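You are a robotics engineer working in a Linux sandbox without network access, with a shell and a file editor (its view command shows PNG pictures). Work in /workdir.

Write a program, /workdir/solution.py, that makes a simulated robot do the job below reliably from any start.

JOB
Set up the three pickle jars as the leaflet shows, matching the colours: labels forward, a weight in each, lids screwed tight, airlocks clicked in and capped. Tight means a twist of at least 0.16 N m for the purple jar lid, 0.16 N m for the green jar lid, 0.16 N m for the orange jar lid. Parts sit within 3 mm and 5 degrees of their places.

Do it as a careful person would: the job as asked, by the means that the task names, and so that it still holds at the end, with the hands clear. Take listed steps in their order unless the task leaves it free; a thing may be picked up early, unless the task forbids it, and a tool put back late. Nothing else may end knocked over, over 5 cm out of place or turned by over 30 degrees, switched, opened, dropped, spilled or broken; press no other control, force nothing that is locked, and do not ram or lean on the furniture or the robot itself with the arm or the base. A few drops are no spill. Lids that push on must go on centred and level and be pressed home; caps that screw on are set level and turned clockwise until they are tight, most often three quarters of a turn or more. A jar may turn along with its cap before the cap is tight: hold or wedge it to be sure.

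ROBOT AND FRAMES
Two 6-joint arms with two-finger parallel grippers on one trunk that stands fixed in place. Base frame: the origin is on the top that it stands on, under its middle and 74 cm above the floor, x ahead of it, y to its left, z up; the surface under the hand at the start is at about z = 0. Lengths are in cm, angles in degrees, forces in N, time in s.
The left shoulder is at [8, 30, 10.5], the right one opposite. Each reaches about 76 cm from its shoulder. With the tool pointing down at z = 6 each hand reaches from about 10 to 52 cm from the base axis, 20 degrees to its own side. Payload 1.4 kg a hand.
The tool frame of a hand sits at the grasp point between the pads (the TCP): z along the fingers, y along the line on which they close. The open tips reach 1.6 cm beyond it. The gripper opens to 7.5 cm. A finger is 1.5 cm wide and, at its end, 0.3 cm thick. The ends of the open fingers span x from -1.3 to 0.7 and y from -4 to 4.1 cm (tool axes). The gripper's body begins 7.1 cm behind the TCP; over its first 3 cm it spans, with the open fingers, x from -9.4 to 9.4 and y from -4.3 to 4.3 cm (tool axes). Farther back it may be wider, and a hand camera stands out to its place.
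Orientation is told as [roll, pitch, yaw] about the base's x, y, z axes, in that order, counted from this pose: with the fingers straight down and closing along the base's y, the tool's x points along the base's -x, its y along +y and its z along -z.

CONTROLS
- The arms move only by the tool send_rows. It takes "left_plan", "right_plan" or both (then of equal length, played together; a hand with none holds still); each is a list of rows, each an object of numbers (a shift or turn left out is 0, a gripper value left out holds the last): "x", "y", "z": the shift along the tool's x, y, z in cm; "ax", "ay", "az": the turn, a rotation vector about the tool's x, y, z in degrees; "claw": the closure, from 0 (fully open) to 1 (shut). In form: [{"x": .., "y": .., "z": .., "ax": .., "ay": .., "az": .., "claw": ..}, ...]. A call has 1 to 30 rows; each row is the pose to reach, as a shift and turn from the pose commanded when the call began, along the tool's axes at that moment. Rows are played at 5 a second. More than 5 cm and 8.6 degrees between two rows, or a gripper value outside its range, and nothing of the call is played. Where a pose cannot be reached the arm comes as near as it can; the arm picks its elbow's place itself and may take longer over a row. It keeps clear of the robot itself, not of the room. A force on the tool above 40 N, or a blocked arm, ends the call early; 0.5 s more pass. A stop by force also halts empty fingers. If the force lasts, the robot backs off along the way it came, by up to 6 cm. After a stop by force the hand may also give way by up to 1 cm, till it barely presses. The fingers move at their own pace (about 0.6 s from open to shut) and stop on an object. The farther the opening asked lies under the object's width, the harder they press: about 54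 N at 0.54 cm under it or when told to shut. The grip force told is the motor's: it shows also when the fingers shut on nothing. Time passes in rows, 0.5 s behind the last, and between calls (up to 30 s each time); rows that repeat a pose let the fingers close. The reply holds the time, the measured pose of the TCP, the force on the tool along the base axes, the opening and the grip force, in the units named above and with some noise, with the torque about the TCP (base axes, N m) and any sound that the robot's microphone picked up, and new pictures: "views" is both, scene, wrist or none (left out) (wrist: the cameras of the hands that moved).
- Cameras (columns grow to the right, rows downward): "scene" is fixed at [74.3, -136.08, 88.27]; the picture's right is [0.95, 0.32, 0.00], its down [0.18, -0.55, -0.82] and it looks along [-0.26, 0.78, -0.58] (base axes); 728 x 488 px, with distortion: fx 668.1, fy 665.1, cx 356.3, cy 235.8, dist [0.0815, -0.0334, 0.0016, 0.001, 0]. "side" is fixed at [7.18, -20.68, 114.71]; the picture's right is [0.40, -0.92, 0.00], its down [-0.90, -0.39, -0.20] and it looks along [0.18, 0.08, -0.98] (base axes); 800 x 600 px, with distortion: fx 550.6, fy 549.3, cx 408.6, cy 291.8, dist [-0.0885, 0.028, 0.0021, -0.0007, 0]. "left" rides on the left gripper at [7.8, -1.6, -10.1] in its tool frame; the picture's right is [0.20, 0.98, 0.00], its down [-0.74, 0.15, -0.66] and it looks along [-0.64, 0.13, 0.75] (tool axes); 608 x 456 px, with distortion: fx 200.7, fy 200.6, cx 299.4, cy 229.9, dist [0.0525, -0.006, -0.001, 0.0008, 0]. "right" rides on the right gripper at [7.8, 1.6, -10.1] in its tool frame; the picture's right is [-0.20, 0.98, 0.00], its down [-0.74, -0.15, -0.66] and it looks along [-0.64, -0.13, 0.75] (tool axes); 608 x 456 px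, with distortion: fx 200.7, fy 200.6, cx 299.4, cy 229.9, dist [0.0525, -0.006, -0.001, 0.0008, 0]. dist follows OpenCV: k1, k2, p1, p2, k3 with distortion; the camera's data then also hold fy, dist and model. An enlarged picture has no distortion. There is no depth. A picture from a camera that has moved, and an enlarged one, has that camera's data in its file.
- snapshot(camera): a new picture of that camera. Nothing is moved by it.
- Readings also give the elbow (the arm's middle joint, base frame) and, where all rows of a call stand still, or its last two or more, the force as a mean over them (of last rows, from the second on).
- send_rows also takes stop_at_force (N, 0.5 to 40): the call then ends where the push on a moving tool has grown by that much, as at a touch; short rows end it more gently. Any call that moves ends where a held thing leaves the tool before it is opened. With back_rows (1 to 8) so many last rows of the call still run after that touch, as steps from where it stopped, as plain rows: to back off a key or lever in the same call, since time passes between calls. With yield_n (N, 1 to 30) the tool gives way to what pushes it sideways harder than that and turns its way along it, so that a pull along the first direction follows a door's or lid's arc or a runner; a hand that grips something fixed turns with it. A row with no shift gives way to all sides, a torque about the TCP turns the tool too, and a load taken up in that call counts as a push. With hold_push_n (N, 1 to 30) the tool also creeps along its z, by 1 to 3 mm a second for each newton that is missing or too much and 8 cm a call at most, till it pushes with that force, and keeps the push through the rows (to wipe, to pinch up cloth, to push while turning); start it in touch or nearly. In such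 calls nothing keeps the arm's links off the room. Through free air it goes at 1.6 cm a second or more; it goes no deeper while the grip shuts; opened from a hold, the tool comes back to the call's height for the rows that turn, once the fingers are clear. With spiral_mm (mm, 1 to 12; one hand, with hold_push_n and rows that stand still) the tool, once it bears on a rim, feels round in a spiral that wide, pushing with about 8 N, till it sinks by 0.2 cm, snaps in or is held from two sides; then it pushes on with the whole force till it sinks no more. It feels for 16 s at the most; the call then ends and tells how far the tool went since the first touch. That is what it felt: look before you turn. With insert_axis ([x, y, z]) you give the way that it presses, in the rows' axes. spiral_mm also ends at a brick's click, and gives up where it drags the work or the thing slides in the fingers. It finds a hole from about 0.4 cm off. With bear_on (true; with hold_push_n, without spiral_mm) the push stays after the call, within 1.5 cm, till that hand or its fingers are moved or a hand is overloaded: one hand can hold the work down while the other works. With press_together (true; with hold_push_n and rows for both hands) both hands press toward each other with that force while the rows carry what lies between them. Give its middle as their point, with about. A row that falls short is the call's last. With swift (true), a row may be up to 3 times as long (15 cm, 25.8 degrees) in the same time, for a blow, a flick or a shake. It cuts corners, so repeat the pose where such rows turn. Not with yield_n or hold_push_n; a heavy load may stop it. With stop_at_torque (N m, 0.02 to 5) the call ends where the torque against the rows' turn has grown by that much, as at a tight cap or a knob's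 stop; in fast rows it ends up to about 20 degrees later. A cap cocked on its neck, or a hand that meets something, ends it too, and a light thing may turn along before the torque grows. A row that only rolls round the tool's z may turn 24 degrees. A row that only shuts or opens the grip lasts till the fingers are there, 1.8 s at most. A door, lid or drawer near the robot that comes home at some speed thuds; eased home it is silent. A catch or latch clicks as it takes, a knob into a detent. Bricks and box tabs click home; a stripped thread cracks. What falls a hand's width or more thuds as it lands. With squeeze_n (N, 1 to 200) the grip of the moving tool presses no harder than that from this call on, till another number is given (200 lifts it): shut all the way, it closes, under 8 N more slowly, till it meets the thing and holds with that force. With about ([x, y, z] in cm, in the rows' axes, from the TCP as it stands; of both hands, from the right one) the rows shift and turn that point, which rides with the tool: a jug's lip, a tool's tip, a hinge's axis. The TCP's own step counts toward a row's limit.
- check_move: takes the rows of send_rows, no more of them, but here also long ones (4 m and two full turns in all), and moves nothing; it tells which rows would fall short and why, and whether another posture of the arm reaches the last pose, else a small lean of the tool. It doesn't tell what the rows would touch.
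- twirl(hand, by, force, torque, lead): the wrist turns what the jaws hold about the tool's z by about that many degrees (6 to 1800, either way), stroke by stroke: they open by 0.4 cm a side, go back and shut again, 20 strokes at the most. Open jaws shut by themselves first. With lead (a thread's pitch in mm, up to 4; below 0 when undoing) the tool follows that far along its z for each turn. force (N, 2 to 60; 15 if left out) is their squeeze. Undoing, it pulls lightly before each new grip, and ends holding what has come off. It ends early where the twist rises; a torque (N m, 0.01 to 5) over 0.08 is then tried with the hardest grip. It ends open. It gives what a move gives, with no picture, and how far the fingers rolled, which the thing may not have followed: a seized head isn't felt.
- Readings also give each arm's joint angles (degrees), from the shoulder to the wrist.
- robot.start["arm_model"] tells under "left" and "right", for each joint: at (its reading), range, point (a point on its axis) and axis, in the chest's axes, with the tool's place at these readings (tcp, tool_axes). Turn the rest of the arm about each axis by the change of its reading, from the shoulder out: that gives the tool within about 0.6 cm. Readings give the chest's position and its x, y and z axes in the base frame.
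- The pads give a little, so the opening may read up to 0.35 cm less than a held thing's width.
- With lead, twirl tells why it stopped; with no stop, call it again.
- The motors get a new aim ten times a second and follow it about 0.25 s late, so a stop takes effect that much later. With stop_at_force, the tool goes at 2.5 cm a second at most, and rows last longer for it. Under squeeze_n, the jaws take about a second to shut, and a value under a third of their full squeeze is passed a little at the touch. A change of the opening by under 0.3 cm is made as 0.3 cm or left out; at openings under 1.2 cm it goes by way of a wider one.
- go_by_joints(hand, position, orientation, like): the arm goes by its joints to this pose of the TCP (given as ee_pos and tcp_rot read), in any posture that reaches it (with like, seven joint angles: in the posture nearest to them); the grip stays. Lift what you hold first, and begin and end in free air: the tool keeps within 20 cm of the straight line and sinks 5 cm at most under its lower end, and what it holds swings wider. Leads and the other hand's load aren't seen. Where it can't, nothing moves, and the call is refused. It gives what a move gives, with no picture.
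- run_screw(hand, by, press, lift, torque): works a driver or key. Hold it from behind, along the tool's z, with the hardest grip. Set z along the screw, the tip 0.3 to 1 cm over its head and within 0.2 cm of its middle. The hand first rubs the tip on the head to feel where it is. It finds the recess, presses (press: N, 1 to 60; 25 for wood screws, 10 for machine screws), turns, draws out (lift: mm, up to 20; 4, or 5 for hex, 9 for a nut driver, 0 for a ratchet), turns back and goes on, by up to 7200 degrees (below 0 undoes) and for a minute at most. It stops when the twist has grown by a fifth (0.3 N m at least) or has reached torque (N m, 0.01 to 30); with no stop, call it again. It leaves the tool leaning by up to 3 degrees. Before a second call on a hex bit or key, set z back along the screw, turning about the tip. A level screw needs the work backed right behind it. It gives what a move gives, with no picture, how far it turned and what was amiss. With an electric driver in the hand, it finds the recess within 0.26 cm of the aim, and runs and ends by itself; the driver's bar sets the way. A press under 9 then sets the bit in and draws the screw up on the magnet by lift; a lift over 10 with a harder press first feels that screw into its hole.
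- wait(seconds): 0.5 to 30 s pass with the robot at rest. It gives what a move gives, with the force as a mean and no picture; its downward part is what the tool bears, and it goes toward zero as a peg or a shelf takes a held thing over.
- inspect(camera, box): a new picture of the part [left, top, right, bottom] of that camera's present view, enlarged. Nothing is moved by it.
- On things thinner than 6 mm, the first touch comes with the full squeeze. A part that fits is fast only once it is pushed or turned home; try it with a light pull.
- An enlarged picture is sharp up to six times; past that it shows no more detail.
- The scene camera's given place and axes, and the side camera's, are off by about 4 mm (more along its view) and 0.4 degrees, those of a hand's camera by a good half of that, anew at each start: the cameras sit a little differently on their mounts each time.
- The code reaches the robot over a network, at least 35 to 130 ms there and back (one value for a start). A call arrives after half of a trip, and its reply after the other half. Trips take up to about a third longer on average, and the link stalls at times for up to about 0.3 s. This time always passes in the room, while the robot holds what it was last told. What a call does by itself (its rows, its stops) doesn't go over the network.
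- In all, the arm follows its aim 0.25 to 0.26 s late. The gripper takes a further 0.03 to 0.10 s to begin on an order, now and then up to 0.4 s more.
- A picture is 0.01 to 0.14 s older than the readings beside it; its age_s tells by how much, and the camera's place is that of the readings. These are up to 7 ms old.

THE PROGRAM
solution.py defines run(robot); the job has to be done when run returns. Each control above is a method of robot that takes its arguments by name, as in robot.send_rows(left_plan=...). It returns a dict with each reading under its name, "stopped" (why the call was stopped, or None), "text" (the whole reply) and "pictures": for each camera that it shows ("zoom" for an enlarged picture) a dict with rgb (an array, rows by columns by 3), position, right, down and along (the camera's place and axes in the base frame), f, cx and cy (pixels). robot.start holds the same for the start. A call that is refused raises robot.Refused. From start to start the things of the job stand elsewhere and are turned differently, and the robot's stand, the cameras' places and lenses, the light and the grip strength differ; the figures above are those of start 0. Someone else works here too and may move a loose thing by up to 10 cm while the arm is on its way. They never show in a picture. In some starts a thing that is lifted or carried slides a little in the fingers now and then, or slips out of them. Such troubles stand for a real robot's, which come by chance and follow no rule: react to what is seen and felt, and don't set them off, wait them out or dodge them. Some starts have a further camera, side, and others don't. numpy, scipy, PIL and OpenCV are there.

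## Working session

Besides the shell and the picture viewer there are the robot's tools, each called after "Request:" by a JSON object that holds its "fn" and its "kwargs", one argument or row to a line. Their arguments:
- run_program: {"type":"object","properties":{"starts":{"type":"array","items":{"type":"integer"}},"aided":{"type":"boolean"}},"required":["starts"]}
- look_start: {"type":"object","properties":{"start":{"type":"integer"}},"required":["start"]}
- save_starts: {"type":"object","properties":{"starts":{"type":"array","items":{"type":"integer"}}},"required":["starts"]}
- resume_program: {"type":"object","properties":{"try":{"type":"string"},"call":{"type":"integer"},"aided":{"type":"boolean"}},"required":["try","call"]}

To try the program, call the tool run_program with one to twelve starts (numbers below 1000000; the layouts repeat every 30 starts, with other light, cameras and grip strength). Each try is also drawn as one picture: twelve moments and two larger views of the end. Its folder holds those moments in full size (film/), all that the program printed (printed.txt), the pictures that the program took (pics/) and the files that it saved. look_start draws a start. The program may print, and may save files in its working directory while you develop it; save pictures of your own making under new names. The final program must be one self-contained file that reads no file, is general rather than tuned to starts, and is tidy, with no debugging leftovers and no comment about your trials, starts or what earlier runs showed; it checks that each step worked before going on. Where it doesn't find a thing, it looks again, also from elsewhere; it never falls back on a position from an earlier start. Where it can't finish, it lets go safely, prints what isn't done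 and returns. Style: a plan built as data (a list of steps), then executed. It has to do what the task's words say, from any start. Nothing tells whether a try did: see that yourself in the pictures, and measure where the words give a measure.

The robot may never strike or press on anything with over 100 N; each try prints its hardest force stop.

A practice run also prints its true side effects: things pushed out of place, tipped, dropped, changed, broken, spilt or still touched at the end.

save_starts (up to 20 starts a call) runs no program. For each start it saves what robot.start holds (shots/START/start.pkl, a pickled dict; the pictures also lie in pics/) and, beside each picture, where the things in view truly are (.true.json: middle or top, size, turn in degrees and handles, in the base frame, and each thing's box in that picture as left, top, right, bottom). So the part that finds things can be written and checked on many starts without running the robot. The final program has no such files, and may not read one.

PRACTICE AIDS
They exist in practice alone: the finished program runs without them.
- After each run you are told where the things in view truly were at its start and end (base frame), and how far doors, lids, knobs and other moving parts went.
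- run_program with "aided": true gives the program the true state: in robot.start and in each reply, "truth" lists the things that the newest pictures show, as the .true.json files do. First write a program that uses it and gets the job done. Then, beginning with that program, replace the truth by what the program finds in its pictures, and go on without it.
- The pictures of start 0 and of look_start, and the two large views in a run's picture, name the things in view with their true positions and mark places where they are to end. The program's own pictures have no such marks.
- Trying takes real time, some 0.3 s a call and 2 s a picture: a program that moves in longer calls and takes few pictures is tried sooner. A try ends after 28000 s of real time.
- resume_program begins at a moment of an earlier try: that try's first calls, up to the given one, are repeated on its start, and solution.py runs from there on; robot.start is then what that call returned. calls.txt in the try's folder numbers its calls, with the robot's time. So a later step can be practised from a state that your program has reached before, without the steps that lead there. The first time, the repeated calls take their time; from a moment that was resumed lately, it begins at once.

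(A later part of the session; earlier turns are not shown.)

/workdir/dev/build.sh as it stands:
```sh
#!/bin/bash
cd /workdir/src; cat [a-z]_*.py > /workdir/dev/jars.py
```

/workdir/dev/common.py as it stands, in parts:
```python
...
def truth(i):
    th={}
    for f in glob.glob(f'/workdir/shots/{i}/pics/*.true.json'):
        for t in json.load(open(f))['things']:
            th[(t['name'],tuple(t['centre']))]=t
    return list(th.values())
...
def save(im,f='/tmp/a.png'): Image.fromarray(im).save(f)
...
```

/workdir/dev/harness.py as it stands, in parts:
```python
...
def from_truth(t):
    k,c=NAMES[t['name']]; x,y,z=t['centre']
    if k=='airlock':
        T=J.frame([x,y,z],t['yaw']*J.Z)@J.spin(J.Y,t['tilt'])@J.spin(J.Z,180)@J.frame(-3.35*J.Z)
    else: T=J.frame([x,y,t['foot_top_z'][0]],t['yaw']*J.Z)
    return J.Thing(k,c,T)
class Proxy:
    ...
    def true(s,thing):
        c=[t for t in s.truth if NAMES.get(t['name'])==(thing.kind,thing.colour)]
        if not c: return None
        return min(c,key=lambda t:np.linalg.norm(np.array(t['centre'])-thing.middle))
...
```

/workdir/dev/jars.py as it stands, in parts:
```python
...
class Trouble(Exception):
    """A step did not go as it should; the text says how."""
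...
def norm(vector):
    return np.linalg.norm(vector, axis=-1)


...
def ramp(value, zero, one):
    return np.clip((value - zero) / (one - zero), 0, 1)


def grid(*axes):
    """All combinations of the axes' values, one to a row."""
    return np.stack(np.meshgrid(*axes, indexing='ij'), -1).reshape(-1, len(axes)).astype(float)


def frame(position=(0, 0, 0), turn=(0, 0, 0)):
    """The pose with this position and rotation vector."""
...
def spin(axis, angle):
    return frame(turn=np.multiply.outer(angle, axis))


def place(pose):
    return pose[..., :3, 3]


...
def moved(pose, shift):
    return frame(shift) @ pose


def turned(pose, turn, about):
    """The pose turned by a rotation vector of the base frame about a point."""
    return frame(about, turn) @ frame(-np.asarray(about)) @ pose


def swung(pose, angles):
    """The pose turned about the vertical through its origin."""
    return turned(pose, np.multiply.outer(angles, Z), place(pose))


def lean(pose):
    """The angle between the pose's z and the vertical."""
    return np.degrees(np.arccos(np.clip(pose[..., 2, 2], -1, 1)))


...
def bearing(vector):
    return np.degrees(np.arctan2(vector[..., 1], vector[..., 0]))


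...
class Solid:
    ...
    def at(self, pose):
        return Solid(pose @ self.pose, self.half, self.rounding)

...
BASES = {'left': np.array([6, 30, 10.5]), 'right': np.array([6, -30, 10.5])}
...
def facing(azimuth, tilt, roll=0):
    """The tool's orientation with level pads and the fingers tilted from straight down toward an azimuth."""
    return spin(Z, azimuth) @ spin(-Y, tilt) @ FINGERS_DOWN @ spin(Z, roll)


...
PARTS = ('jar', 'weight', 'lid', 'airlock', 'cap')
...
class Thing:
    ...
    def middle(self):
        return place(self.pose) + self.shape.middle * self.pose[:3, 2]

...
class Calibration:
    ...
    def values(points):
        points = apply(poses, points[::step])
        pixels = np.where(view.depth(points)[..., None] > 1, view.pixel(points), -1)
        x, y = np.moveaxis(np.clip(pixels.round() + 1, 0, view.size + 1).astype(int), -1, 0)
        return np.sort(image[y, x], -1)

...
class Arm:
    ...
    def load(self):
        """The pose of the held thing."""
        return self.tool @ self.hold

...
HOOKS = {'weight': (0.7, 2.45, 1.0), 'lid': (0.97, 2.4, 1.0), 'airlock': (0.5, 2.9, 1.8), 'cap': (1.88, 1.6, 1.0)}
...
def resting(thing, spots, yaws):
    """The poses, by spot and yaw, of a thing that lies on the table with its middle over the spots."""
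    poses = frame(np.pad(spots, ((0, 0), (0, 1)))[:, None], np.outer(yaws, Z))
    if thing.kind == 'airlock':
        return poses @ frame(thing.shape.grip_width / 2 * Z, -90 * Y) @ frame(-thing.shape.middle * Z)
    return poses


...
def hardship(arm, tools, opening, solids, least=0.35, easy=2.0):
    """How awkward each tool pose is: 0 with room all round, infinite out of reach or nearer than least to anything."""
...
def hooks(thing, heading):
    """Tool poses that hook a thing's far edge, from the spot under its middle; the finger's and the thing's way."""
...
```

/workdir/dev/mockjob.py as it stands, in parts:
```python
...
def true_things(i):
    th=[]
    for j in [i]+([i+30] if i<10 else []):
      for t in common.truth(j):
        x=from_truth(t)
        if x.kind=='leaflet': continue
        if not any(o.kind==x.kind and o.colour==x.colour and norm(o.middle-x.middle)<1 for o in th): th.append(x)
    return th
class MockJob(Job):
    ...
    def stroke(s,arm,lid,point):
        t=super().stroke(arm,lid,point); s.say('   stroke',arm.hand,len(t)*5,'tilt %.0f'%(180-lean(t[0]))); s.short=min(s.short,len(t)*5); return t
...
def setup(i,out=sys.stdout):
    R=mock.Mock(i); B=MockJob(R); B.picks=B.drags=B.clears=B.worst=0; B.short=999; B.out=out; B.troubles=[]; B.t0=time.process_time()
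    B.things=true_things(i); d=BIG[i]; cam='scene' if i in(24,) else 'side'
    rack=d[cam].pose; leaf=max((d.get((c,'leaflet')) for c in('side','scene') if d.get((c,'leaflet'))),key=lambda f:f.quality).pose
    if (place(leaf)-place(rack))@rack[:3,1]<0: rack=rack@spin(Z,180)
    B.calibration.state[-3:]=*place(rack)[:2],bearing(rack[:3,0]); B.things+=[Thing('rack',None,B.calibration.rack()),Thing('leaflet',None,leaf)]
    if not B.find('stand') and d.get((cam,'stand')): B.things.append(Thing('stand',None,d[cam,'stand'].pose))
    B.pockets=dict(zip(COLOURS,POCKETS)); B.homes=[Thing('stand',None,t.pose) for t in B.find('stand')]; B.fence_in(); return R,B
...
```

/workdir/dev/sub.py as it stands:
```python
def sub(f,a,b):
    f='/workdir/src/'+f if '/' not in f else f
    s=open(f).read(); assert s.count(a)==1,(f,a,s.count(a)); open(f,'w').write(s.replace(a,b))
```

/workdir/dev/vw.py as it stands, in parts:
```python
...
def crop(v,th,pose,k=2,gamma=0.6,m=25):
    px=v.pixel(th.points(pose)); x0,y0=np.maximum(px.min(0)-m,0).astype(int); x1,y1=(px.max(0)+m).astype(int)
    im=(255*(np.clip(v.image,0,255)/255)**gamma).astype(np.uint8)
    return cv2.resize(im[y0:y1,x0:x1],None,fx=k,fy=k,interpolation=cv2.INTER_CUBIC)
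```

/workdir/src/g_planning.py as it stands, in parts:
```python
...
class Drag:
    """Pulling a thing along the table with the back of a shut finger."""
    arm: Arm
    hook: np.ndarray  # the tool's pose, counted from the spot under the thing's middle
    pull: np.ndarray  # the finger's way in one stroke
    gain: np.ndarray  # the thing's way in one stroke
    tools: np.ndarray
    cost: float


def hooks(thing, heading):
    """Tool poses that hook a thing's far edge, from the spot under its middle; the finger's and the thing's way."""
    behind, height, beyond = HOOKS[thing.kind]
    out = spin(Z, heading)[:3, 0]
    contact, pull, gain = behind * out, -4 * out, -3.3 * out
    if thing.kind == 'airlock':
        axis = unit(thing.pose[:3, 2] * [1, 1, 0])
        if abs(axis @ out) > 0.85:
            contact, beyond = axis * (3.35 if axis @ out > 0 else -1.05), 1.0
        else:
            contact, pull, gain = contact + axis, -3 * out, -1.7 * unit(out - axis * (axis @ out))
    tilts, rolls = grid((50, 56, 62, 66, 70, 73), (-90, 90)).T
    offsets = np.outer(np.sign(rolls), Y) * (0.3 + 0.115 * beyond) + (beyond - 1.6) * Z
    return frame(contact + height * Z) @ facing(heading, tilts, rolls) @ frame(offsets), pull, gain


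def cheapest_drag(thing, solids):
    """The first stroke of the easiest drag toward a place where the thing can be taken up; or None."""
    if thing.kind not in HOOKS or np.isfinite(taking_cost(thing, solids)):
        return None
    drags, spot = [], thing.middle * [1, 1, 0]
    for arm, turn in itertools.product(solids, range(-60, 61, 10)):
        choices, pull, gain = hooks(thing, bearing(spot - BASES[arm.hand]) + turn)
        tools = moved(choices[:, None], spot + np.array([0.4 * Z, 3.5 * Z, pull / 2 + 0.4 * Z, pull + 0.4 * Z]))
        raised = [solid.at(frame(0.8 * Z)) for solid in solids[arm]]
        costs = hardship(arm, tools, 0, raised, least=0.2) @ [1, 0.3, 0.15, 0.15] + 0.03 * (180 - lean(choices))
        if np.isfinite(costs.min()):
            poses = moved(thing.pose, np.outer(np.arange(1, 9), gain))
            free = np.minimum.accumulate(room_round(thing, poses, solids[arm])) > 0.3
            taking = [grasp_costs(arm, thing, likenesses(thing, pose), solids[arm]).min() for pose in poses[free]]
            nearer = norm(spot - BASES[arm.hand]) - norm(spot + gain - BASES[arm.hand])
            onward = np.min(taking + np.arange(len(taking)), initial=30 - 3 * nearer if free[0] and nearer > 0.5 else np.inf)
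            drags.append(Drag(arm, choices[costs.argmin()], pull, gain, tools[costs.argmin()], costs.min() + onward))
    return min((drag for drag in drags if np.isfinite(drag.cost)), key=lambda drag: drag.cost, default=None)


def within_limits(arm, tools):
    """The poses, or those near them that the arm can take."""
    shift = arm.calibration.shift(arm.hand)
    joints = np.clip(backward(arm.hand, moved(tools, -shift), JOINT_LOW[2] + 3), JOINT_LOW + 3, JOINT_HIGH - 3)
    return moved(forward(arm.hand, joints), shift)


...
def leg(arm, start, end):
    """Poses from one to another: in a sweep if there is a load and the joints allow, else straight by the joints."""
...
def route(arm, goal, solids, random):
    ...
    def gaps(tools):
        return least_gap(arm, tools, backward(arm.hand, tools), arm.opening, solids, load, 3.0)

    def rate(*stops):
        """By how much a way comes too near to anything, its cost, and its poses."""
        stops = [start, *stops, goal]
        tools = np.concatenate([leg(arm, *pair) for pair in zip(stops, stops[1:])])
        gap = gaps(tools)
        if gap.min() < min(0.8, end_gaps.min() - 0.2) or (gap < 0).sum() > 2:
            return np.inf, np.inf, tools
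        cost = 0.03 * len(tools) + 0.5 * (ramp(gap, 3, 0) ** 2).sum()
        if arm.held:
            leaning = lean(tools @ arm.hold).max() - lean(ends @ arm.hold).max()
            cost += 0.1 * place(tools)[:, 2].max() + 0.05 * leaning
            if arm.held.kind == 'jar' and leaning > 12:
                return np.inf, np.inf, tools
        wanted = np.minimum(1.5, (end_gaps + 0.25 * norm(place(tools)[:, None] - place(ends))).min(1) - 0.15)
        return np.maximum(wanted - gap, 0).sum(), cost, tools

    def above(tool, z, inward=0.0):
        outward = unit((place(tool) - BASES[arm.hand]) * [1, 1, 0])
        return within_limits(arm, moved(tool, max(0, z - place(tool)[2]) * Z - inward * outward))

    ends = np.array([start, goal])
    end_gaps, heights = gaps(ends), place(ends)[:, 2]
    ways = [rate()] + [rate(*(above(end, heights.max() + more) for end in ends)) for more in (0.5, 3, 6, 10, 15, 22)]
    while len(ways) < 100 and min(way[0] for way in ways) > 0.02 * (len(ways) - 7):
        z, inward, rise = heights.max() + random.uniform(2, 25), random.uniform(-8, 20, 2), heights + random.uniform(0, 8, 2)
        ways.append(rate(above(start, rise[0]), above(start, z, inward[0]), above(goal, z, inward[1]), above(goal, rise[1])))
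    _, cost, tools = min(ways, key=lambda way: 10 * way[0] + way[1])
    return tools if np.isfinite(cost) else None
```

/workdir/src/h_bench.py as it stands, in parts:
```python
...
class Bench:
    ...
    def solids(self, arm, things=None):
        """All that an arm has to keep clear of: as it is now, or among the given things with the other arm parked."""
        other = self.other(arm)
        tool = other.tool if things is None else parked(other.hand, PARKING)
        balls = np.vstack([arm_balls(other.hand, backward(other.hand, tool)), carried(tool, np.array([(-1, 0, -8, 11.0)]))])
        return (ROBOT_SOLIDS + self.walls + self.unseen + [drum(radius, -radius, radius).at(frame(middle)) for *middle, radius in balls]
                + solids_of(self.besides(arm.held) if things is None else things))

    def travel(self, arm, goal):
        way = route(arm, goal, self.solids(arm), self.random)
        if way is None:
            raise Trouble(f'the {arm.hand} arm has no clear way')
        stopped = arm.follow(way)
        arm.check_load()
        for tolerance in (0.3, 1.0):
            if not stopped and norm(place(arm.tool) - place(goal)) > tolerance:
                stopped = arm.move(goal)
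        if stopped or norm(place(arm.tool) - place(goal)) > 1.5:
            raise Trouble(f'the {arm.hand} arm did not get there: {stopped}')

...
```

```bash
cd /workdir/dev && cat > /tmp/r1.py <<'EOF'
import sys; sys.path.insert(0,'/workdir/dev')
from mockjob import *
R,B=setup(20); arm=B.arms['right']
for kind in HOOKS:
  for r in np.arange(72,80,0.25):
    th=Thing(kind,None,resting(Thing(kind,None,np.eye(4)),np.array([[6+r,-30]]),[90])[0,0])
    ch,pull,gain=hooks(th,0); spot=th.middle*[1,1,0]
    tools=moved(ch[:,None],spot+np.array([0.4*Z,3.5*Z,pull/2+0.4*Z,pull+0.4*Z]))
    c=hardship(arm,tools,0,[],least=0.2)
    if not np.isfinite(c.sum(1)).any(): print(kind,'max',r-0.25,np.isfinite(c).astype(int).T.tolist()); break
for t in common.truth(20):
    if 'cap' in t['name']: print(t)
for t in common.truth(14):
    if 'green airlock' in t['name']: print(t)
far=[]
for i in range(30):
    for t in true_things(i):
        d=min(norm((t.middle-b)[:2]) for b in BASES.values())
        if d>69 and t.kind in PARTS: far.append((round(d,1),i,str(t)))
print(sorted(far)[::-1])
EOF
python /tmp/r1.py | cut -c1-900; python - <<'EOF'
from PIL import Image
import glob
a=Image.open(glob.glob('/workdir/shots/14/pics/*side.png')[0]); b=Image.open(glob.glob('/workdir/shots/14/pics/*scene.png')[0])
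import json
for f in glob.glob('/workdir/shots/14/pics/*side.true.json'):
    for t in (lambda d: d if isinstance(d,list) else d.get('things',d))(json.load(open(f))):
        if t['name']=='green airlock':
            l,tp,r,bt=t['box']; cx,cy=(l+r)/2,(tp+bt)/2
            a.crop((cx-60,cy-45,cx+60,cy+45)).resize((720,540),Image.BICUBIC).save('/tmp/a14.png')
EOF
```

```text
weight max 75.25 [[0, 0, 0, 0, 0, 0, 0, 0, 0, 0, 1, 1], [0, 0, 0, 0, 0, 0, 0, 0, 0, 0, 0, 0], [0, 0, 0, 0, 1, 1, 1, 1, 1, 1, 1, 1], [0, 0, 1, 1, 1, 1, 1, 1, 1, 1, 1, 1]]
lid max 75.0 [[0, 0, 0, 0, 0, 0, 0, 0, 0, 0, 1, 1], [0, 0, 0, 0, 0, 0, 0, 0, 0, 0, 0, 0], [0, 0, 0, 0, 0, 0, 1, 1, 1, 1, 1, 1], [0, 0, 1, 1, 1, 1, 1, 1, 1, 1, 1, 1]]
airlock max 74.75 [[0, 0, 0, 0, 0, 0, 0, 0, 0, 0, 1, 0], [0, 0, 0, 0, 0, 0, 0, 0, 0, 0, 0, 0], [0, 0, 0, 0, 0, 0, 1, 1, 1, 1, 1, 1], [0, 0, 0, 0, 1, 1, 1, 1, 1, 1, 1, 1]]
cap max 74.25 [[0, 0, 0, 0, 0, 0, 0, 0, 0, 0, 0, 0], [0, 0, 0, 0, 0, 0, 0, 0, 0, 0, 0, 0], [0, 0, 0, 0, 0, 0, 1, 1, 1, 1, 1, 1], [0, 0, 1, 1, 1, 1, 1, 1, 1, 1, 1, 1]]
{'name': 'airlock cap', 'centre': [81.3, -30.2, 0.8], 'size': [3.8, 3.8, 1.6], 'yaw': -76.0, 'tilt': 0, 'foot_top_z': [0.0, 1.6]}
{'name': 'airlock cap', 'centre': [57.6, -39.9, 0.8], 'size': [3.8, 3.8, 1.6], 'yaw': 152.0, 'tilt': 0, 'foot_top_z': [0.0, 1.6]}
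{'name': 'airlock cap', 'centre': [64.9, -20.9, 0.8], 'size': [3.8, 3.8, 1.6], 'yaw': -179.0, 'tilt': 0, 'foot_top_z': [0.0, 1.6]}
{'name': 'green airlock', 'centre': [35.6, -31.6, 1.5], 'size': [3.0, 3.0, 6.7], 'yaw': 80.0, 'tilt': 90, 'foot_top_z': [-0.5, 3.5]}
[(np.float64(76.0), 2, 'weight'), (np.float64(75.3), 20, 'cap'), (np.float64(74.8), 16, 'weight'), (np.float64(74.7), 6, 'weight'), (np.float64(73.8), 3, 'cap'), (np.float64(73.5), 28, 'green airlock'), (np.float64(73.0), 25, 'weight'), (np.float64(72.9), 12, 'cap'), (np.float64(72.9), 0, 'orange airlock'), (np.float64(72.4), 1, 'weight'), (np.float64(72.1), 23, 'weight'), (np.float64(71.8), 9, 'cap'), (np.float64(71.5), 0, 'purple airlock'), (np.float64(71.1), 9, 'green airlock'), (np.float64(70.5), 11, 'orange lid'), (np.float64(69.5), 24, 'cap'), (np.float64(69.4), 25, 'cap'), (np.float64(69.3), 5, 'cap'), (np.float64(69.0), 11, 'green lid')]
```

View /tmp/a14.png

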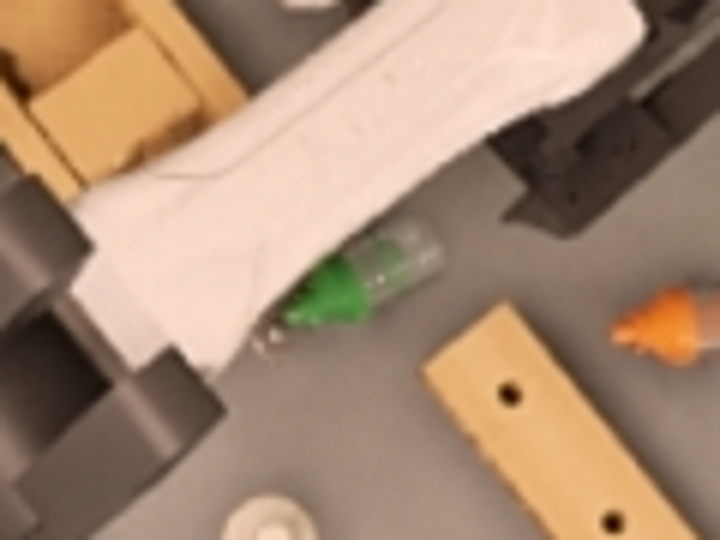

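```bash
cd /workdir/dev && cat > /tmp/e2.py <<'EOF'
import sys; sys.path.insert(0,'/workdir/dev')
from sub import sub
s=open('/workdir/src/g_planning.py').read()
a=s.index('    def rate(*stops):'); 
new='''    def rate(*stops):
        """By how much a way through these poses comes too near to anything, its cost, and its poses."""
        tools = np.concatenate([leg(arm, *pair) for pair in zip(stops, stops[1:])])
        gap = gaps(tools)
        if gap.min() < min(0.8, end_gaps.min() - 0.2) or (gap < 0).sum() > 2:
            return np.inf, np.inf, tools
        cost = 0.03 * len(tools) + 0.5 * (ramp(gap, 3, 0) ** 2).sum()
        if arm.held:
            leaning = lean(tools @ arm.hold).max() - lean(ends @ arm.hold).max()
            cost += 0.1 * place(tools)[:, 2].max() + 0.05 * leaning
            if arm.held.kind == 'jar' and leaning > 12:
                return np.inf, np.inf, tools
        wanted = np.minimum(1.5, (end_gaps + 0.25 * norm(place(tools)[:, None] - place(ends))).min(1) - 0.15)
        return np.maximum(wanted - gap, 0).sum(), cost, tools

    def above(tool, z):
        return within_limits(arm, moved(tool, max(0, z - place(tool)[2]) * Z))

    def beside(tool):
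        tilted = tool @ spin(Y, 0 if arm.held and arm.held.kind == 'jar' else random.normal(0, 8))
        return within_limits(arm, moved(swung(tilted, random.normal(0, 15)), random.normal(3 * Z, random.uniform(2, 8))))

    ends = np.array([start, goal])
    end_gaps, height = gaps(ends), place(ends)[:, 2].max()
    ways = [rate(start, goal)] + [rate(start, above(start, height + more), above(goal, height + more), goal)
                                  for more in (0.5, 3, 6, 10, 15, 22)]
    trees = [[[start]], [[goal]]]  # the clear ways that have been found from either end
    for count in range(600):
        if min(way[0] for way in ways) <= 0.01 * count - 0.2 or not ways[0][0] or count == 0 and not min(way[0] for way in ways):
            break
        own, others = trees[count % 2], trees[1 - count % 2]
        path = own[random.integers(len(own))]
        path = path + [beside(path[-1])]
        if rate(*path[-2:])[0] < 0.1 + 0.005 * count:
            own.append(path)
            stops = path + others[random.integers(len(others))][::-1]
            ways.append(rate(*(stops[::-1] if count % 2 else stops)))
    _, cost, tools = min(ways, key=lambda way: 10 * way[0] + way[1])
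    return tools if np.isfinite(cost) else None
'''
new=new.replace("if min(way[0] for way in ways) <= 0.01 * count - 0.2 or not ways[0][0] or count == 0 and not min(way[0] for way in ways):","if min(way[0] for way in ways) <= 0.01 * count:")
open('/workdir/src/g_planning.py','w').write(s[:a]+new+'\n\n')
sub('h_bench.py','''        if way is None:
            raise Trouble(''','''        if way is None:
            arm.shunned.append(goal)
            raise Trouble(''')
sub('g_planning.py','''    """Tool poses that hook a thing's far edge, from the spot under its middle; the finger's and the thing's way."""''',
'''    """Tool poses that hook a thing's far edge or bear on its top, counted from the spot under its middle.

    With them come their costs, and the finger's and the thing's way in one stroke.
    """''')
sub('g_planning.py','''    tilts, rolls = grid((50, 56, 62, 66, 70, 73), (-90, 90)).T
    offsets = np.outer(np.sign(rolls), Y) * (0.3 + 0.115 * beyond) + (beyond - 1.6) * Z
    return frame(contact + height * Z) @ facing(heading, tilts, rolls) @ frame(offsets), pull, gain
''','''    tilts, rolls, hooked = grid((50, 56, 62, 66, 70, 73), (-90, 90), (1, 0)).T
    offsets = np.outer(np.sign(rolls) * (0.3 + 0.115 * beyond * hooked), Y) + np.outer(beyond * hooked - 1.6, Z)
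    tools = frame(np.outer(hooked, contact) + height * Z) @ facing(heading, tilts, rolls) @ frame(offsets)
    return tools, 0.03 * tilts + 8 * (1 - hooked), pull, gain
''')
sub('g_planning.py','''        choices, pull, gain = hooks(thing, bearing(spot - BASES[arm.hand]) + turn)
        tools = moved(choices[:, None], spot + np.array([0.4 * Z, 3.5 * Z, pull / 2 + 0.4 * Z, pull + 0.4 * Z]))
        raised = [solid.at(frame(0.8 * Z)) for solid in solids[arm]]
        costs = hardship(arm, tools, 0, raised, least=0.2) @ [1, 0.3, 0.15, 0.15] + 0.03 * (180 - lean(choices))
''','''        way = spot - BASES[arm.hand]
        choices, costs, pull, gain = hooks(thing, bearing(way) + turn)
        tools = moved(choices[:, None], spot + 0.4 * Z + np.outer((0, 0, 0.5, 1), pull))
        tools[:, 1] = turned(tools[:, 1], np.degrees(3.1) * np.cross(way, Z) / norm(way) ** 2, BASES[arm.hand])
        raised = [solid.at(frame(0.8 * Z)) for solid in solids[arm]]
        costs += hardship(arm, tools, 0, raised, least=0.2) @ [1, 0.3, 0.15, 0.15]
''')
sub('g_planning.py',"nearer = norm(spot - BASES[arm.hand]) - norm(spot + gain - BASES[arm.hand])","nearer = norm(way) - norm(way + gain)")
sub('g_planning.py','''    tools: np.ndarray
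    cost: float


def hooks''','''    tools: np.ndarray  # on the thing, raised over it, and along the stroke
    cost: float


def hooks''')
sub('/workdir/dev/mockjob.py',"        x=from_truth(t)\n","        if i==14 and t['name']=='green airlock': t=dict(t,yaw=-2)\n        x=from_truth(t)\n")
EOF
python /tmp/e2.py && bash build.sh && (OMP_NUM_THREADS=1 timeout 570 python mockjob.py 13 14 20 21 23 2 2>&1 | sort -n | cut -c1-230); grep -E "drag|clear|via" /tmp/mock14.txt /tmp/mock20.txt /tmp/mock2.txt | cut -c1-150
```

```text
2 ok missing 0 calls 334 rows 2538 cpu 29 picks 18 drags 7 clears 0 worst 5.6 stroke 125 left False []
13 ok missing 0 calls 307 rows 2394 cpu 13 picks 19 drags 0 clears 0 worst 9.0 stroke 125 left False []
14 ok missing 0 calls 339 rows 2580 cpu 28 picks 20 drags 1 clears 1 worst 8.3 stroke 125 left True []
20 ok missing 0 calls 386 rows 2932 cpu 34 picks 23 drags 4 clears 2 worst 10.7 stroke 125 left True []
21 ok missing 0 calls 290 rows 2148 cpu 20 picks 18 drags 0 clears 0 worst 11.5 stroke 125 left False []
23 ok missing 0 calls 349 rows 2762 cpu 27 picks 19 drags 5 clears 0 worst 6.6 stroke 125 left True []
/tmp/mock14.txt:   clear for green airlock ['stand']
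/tmp/mock14.txt:   drag green airlock right cost 4.1 [ 35.6 -31.6   1.5] [-0.06 -1.7  -0.  ]
/tmp/mock14.txt:   pick orange jar left cost 7.1 via [ 21.4 -17.5   4. ] -> [  8. -12.   0.] tilts [30. 30.]
/tmp/mock14.txt:   pick orange airlock right cost 8.3 via [ 45.2 -41.3   1.5] -> [ 21.1  -38.33   1.48] tilts [13. 13.]
/tmp/mock14.txt:clear_hands  calls 339 cpu 28
/tmp/mock20.txt:   clear for cap ['stand']
/tmp/mock20.txt:   drag cap right cost 14.2 [ 81.3 -30.2   0.8] [-3.25  0.58 -0.  ]
/tmp/mock20.txt:   drag cap right cost 5.2 [ 78.05 -29.62   0.8 ] [-3.25  0.56 -0.  ]
/tmp/mock20.txt:   drag cap right cost 3.6 [ 74.8  -29.06   0.8 ] [-3.12  1.09 -0.  ]
/tmp/mock20.txt:   clear for stand ['purple airlock']
/tmp/mock20.txt:   pick green jar left cost 9.4 via [29.8 26.2  4. ] -> [12.  8.  0.] tilts [20. 20.]
/tmp/mock20.txt:   pick purple jar left cost 6.3 via [18.5 -2.8  4. ] -> [12.  0.  0.] tilts [20. 20.]
/tmp/mock20.txt:   pick green airlock right cost 10.7 via [ 56.9 -58.8   1.5] -> [ 18.32 -10.9    1.48] tilts [41.36 41.  ]
/tmp/mock20.txt:   drag purple airlock left cost 6.6 [52.   -8.    1.48] [-0.85  1.47 -0.  ]
/tmp/mock20.txt:   pick purple airlock right cost 9.7 via [51.15 -6.53  1.48] -> [ 24.65 -32.     1.48] tilts [20.85 20.  ]
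/tmp/mock20.txt:clear_hands  calls 386 cpu 34
/tmp/mock2.txt:   drag orange airlock right cost 7.9 [ 65.7 -49.4   1.5] [-1.67  0.3  -0.  ]
/tmp/mock2.txt:   drag orange airlock right cost 6.9 [ 64.03 -49.1    1.5 ] [-1.67  0.3  -0.  ]
/tmp/mock2.txt:   drag orange airlock right cost 5.9 [ 62.35 -48.81   1.5 ] [-1.67  0.3  -0.  ]
/tmp/mock2.txt:   drag orange airlock right cost 4.9 [ 60.68 -48.51   1.5 ] [-1.2   3.07 -0.  ]
/tmp/mock2.txt:   drag weight right cost 17.3 [ 82.  -29.7   1. ] [-3.25 -0.59 -0.  ]
/tmp/mock2.txt:   drag weight right cost 5.6 [ 78.75 -30.29   1.  ] [-3.1   1.14 -0.  ]
/tmp/mock2.txt:   drag weight right cost 3.6 [ 75.66 -29.15   1.  ] [-3.26  0.53 -0.  ]
/tmp/mock2.txt:clear_hands  calls 334 cpu 29
```

```bash
cd /workdir && cat solution.py
```

```text
import sys; sys.path.insert(0,'/workdir/dev')
import full
def run(robot): full.run(robot)
```

Request:
{"fn": "run_program", "kwargs": {
  "starts": [29,7,2,20],
  "aided": true
}}

```text
start 29: the program ran to its end; ended at 432 s after 331 calls; force stops 0; side effects: pj jar beans is still touched; picture: runs/027_start29/film.png
truly, at the start (base frame, cm): jar of cabbage middle [9.1, 5.5, 4.7], turned 56.0 degrees; pickle weight middle [66.6, -30.1, 1.2], turned -69.0 degrees; airlock cap middle [53.4, -17.4, 0.8], turned -110.0 degrees; jar of beans middle [21.2, -24.9, 4.7], turned -57.0 degrees; pickle weight middle [59.9, -21.9, 1.2], turned -52.0 degrees; airlock cap middle [48.5, -60.9, 0.8], turned -86.0 degrees; jar of carrots middle [17.8, -15.5, 4.7], turned 166.0 degrees; pickle weight middle [48.5, -40.4, 1.2], turned 95.0 degrees; airlock cap middle [30.4, -31.9, 0.8], turned 107.0 degrees; purple jar lid middle [44.5, -10.1, 1.2], turned -126.0 degrees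; purple airlock middle [55.4, -41.5, 1.5], turned -20.0 degrees; green jar lid middle [21.7, 11.7, 1.2], turned -177.0 degrees; green airlock middle [39.0, -38.2, 1.5], turned 6.0 degrees; orange jar lid middle [27.4, 1.1, 1.2], turned -160.0 degrees; orange airlock middle [47.8, -52.0, 1.5], turned 44.0 degrees; leaflet middle [57.4, 2.2, 13.3], turned -46.0 degrees
truly, at the end (base frame, cm): jar of cabbage middle [9.1, 5.5, 4.7], turned 56.0 degrees; pickle weight middle [66.6, -30.1, 1.2], turned -69.0 degrees; airlock cap middle [53.4, -17.4, 0.8], turned -110.0 degrees; jar of beans middle [27.3, -37.8, 18.1], turned -18.0 degrees; pickle weight middle [59.9, -21.9, 1.2], turned -52.0 degrees; airlock cap middle [48.5, -60.9, 0.8], turned -86.0 degrees; jar of carrots middle [43.8, -26.9, 5.5], turned -45.0 degrees; pickle weight middle [48.5, -40.4, 1.2], turned 95.0 degrees; airlock cap middle [30.4, -31.9, 0.8], turned 107.0 degrees; purple jar lid middle [44.5, -10.1, 1.2], turned -126.0 degrees; purple airlock middle [55.4, -41.5, 1.5], turned -20.0 degrees; green jar lid middle [21.7, 11.7, 1.2], turned -177.0 degrees; green airlock middle [39.0, -38.2, 1.5], turned 6.0 degrees; orange jar lid middle [27.4, 1.1, 1.2], turned -160.0 degrees; orange airlock middle [47.8, -52.0, 1.5], turned 44.0 degrees; airlock stand middle [62.2, -37.5, 0.9], turned -45.0 degrees
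Stopped, because the right hand is held back. Not done:
- stand the green jar in its pocket, label forward
- stand the purple jar in its pocket, label forward
- put a weight in the orange jar
- put a weight in the green jar
- put a weight in the purple jar
- screw the orange lid on
- screw the green lid on
- screw the purple lid on
- click the orange airlock in
- click the green airlock in
- click the purple airlock in
- cap the orange airlock
- cap the green airlock
- cap the purple airlock
- see that the airlock stand is at its place
- take the hands away
The job is not finished.
calls | 331 | t | 431.8 | cpu 117 | 224: the right hand is held back

start 7: the program ran to its end; ended at 1200 s after 810 calls; force stops 0; side effects: pj cap is still touched; picture: runs/027_start7/film.png
truly, at the start (base frame, cm): jar of cabbage middle [25.2, 4.5, 4.7], turned 106.0 degrees; pickle weight middle [12.9, -13.0, 1.2], turned 30.0 degrees; airlock cap middle [49.7, -46.4, 0.8], turned 149.0 degrees; jar of beans middle [22.7, -14.9, 4.7], turned 54.0 degrees; pickle weight middle [17.0, -40.5, 1.2], turned 6.0 degrees; airlock cap middle [49.4, -56.0, 0.8], turned 168.0 degrees; jar of carrots middle [16.8, -4.7, 4.7], turned 13.0 degrees; pickle weight middle [28.6, -64.6, 1.2], turned -13.0 degrees; airlock cap middle [44.1, -32.6, 0.8], turned -134.0 degrees; purple jar lid middle [41.1, -6.2, 1.2], turned 6.0 degrees; purple airlock middle [27.0, -53.8, 1.5], turned 19.0 degrees; green jar lid middle [36.6, 12.9, 1.2], turned 91.0 degrees; green airlock middle [41.4, -65.5, 1.5], turned -141.0 degrees; orange jar lid middle [47.4, 5.0, 1.2], turned -83.0 degrees; orange airlock middle [22.3, -24.7, 1.5], turned 128.0 degrees; airlock stand middle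 [35.8, -58.2, 0.9], turned -93.0 degrees
truly, at the end (base frame, cm): jar of cabbage middle [32.0, -15.0, 5.5], turned -89.0 degrees; pickle weight middle [31.9, -34.7, 8.4], turned -18.0 degrees; airlock cap middle [32.0, -15.0, 16.5], turned -161.0 degrees; jar of beans middle [32.0, -25.0, 5.5], turned -89.0 degrees; airlock cap middle [32.0, -35.0, 16.5], turned -171.0 degrees; jar of carrots middle [32.0, -34.9, 5.5], turned -90.0 degrees; airlock cap middle [27.5, -37.9, 20.4], turned -104.0 degrees; purple jar lid middle [32.0, -15.0, 10.0], turned 12.0 degrees; purple airlock middle [32.0, -15.0, 13.7], turned -113.0 degrees; green jar lid middle [32.0, -25.0, 10.0], turned 42.0 degrees; green airlock middle [32.0, -25.0, 13.7], turned -176.0 degrees; orange jar lid middle [32.0, -34.9, 10.0], turned -131.0 degrees; orange airlock middle [32.0, -34.9, 13.7], turned 131.0 degrees; airlock stand middle [35.8, -58.2, 0.9], turned -93.0 degrees; leaflet middle [67.2, -21.6, 13.3], turned -81.0 degrees
Stopped, because the cap sits too askew in the fingers. Not done:
- cap the green airlock
- see that the airlock stand is at its place
- take the hands away
The job is not finished.
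calls | 810 | t | 1200.2 | cpu 164 | 662: the green airlock sits too askew in the fingers | 784: the cap sits too askew in the fingers

start 2: the program ran to its end; ended at 4238 s after 3302 calls; force stops 0; side effects: none; picture: runs/027_start2/film.png
truly, at the start (base frame, cm): jar of cabbage middle [24.2, -30.7, 4.7], turned -175.0 degrees; pickle weight middle [33.3, -28.2, 1.2], turned 170.0 degrees; airlock cap middle [58.6, -25.3, 0.8], turned -101.0 degrees; jar of beans middle [20.8, -18.2, 4.7], turned -121.0 degrees; pickle weight middle [82.0, -29.7, 1.2], turned -137.0 degrees; airlock cap middle [71.9, -35.7, 0.8], turned -16.0 degrees; jar of carrots middle [33.7, -39.7, 4.7], turned -107.0 degrees; pickle weight middle [53.6, -53.4, 1.2], turned -84.0 degrees; airlock cap middle [43.9, -38.8, 0.8], turned 22.0 degrees; purple jar lid middle [5.8, -12.8, 1.2], turned -11.0 degrees; purple airlock middle [54.2, -38.1, 1.5], turned -30.0 degrees; green jar lid middle [13.5, 12.1, 1.2], turned -69.0 degrees; green airlock middle [59.3, -9.8, 1.5], turned -151.0 degrees; orange jar lid middle [41.2, -4.1, 1.2], turned -135.0 degrees; orange airlock middle [65.7, -49.4, 1.5], turned -100.0 degrees; airlock stand middle [65.8, -41.0, 0.9], turned -45.0 degrees
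truly, at the end (base frame, cm): jar of cabbage middle [33.3, -16.3, 5.5], turned -45.0 degrees; pickle weight middle [33.0, -16.4, 8.4], turned 175.0 degrees; airlock cap middle [47.4, -30.3, 16.5], turned -87.0 degrees; jar of beans middle [40.3, -23.3, 5.5], turned -45.0 degrees; pickle weight middle [40.0, -23.4, 8.4], turned -105.0 degrees; airlock cap middle [33.3, -16.3, 16.5], turned 20.0 degrees; jar of carrots middle [47.3, -30.4, 5.5], turned -44.0 degrees; pickle weight middle [47.4, -30.3, 8.4], turned -59.0 degrees; airlock cap middle [40.2, -23.3, 16.5], turned -33.0 degrees; purple jar lid middle [33.3, -16.3, 10.0], turned -117.0 degrees; purple airlock middle [33.3, -16.3, 13.7], turned -165.0 degrees; green jar lid middle [40.3, -23.3, 10.0], turned -134.0 degrees; green airlock middle [40.3, -23.3, 13.7], turned -108.0 degrees; orange jar lid middle [47.3, -30.4, 10.0], turned 180.0 degrees; orange airlock middle [47.3, -30.4, 13.7], turned 9.0 degrees; airlock stand middle [65.8, -41.0, 0.9], turned -45.0 degrees
The three jars are set up.
calls | 3302 | t | 4237.9 | cpu 1824 | 1713: the weight is no longer where it was | 2094: the green airlock is no longer where it was | 3148: the purple airlock sits too askew in the fingers

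start 20: the program ran to its end; ended at 1252 s after 821 calls; force stops 0; side effects: pj airlock beans is still touched; picture: runs/027_start20/film.png
truly, at the start (base frame, cm): jar of cabbage middle [18.5, -2.8, 4.7], turned 98.0 degrees; pickle weight middle [30.5, -30.7, 1.2], turned -124.0 degrees; airlock cap middle [81.3, -30.2, 0.8], turned -76.0 degrees; jar of beans middle [29.8, 26.2, 4.7], turned 149.0 degrees; pickle weight middle [30.2, -18.1, 1.2], turned -178.0 degrees; airlock cap middle [57.6, -39.9, 0.8], turned 152.0 degrees; jar of carrots middle [42.2, -31.9, 4.7], turned -61.0 degrees; pickle weight middle [33.7, -45.7, 1.2], turned 60.0 degrees; airlock cap middle [64.9, -20.9, 0.8], turned -179.0 degrees; purple jar lid middle [24.7, 15.0, 1.2], turned -179.0 degrees; purple airlock middle [55.3, -28.9, 1.5], turned -17.0 degrees; green jar lid middle [20.7, -20.3, 1.2], turned 75.0 degrees; green airlock middle [56.9, -58.8, 1.5], turned 21.0 degrees; orange jar lid middle [38.9, 3.3, 1.2], turned 48.0 degrees; orange airlock middle [47.9, -47.4, 1.5], turned -134.0 degrees; airlock stand middle [65.8, -33.9, 0.9], turned -45.0 degrees
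truly, at the end (base frame, cm): jar of cabbage middle [33.2, -9.3, 5.5], turned -45.0 degrees; pickle weight middle [40.3, -16.3, 8.4], turned -99.0 degrees; airlock cap middle [36.5, 12.2, 0.8], turned -14.0 degrees; jar of beans middle [40.2, -16.3, 5.5], turned -45.0 degrees; pickle weight middle [33.1, -9.3, 8.4], turned 166.0 degrees; airlock cap middle [57.6, -39.9, 0.8], turned 152.0 degrees; jar of carrots middle [47.3, -23.3, 5.5], turned -45.0 degrees; pickle weight middle [47.3, -23.5, 8.4], turned 94.0 degrees; airlock cap middle [64.9, -20.9, 0.8], turned -179.0 degrees; purple jar lid middle [33.2, -9.3, 10.0], turned 145.0 degrees; purple airlock middle [20.0, -31.8, 1.5], turned 150.0 degrees; green jar lid middle [40.2, -16.3, 10.0], turned 90.0 degrees; green airlock middle [26.3, -37.5, 21.1], turned -43.0 degrees; orange jar lid middle [47.3, -23.3, 10.0], turned 22.0 degrees; orange airlock middle [47.3, -23.3, 13.7], turned -171.0 degrees; airlock stand middle [66.2, -33.7, 0.9], turned -45.0 degrees
Stopped, because the green airlock sits too askew in the fingers. Not done:
- click the green airlock in
- click the purple airlock in
- cap the orange airlock
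- cap the green airlock
- cap the purple airlock
- see that the airlock stand is at its place
- take the hands away
The job is not finished.
calls | 821 | t | 1251.6 | cpu 190 | 792: the green airlock sits too askew in the fingers
```

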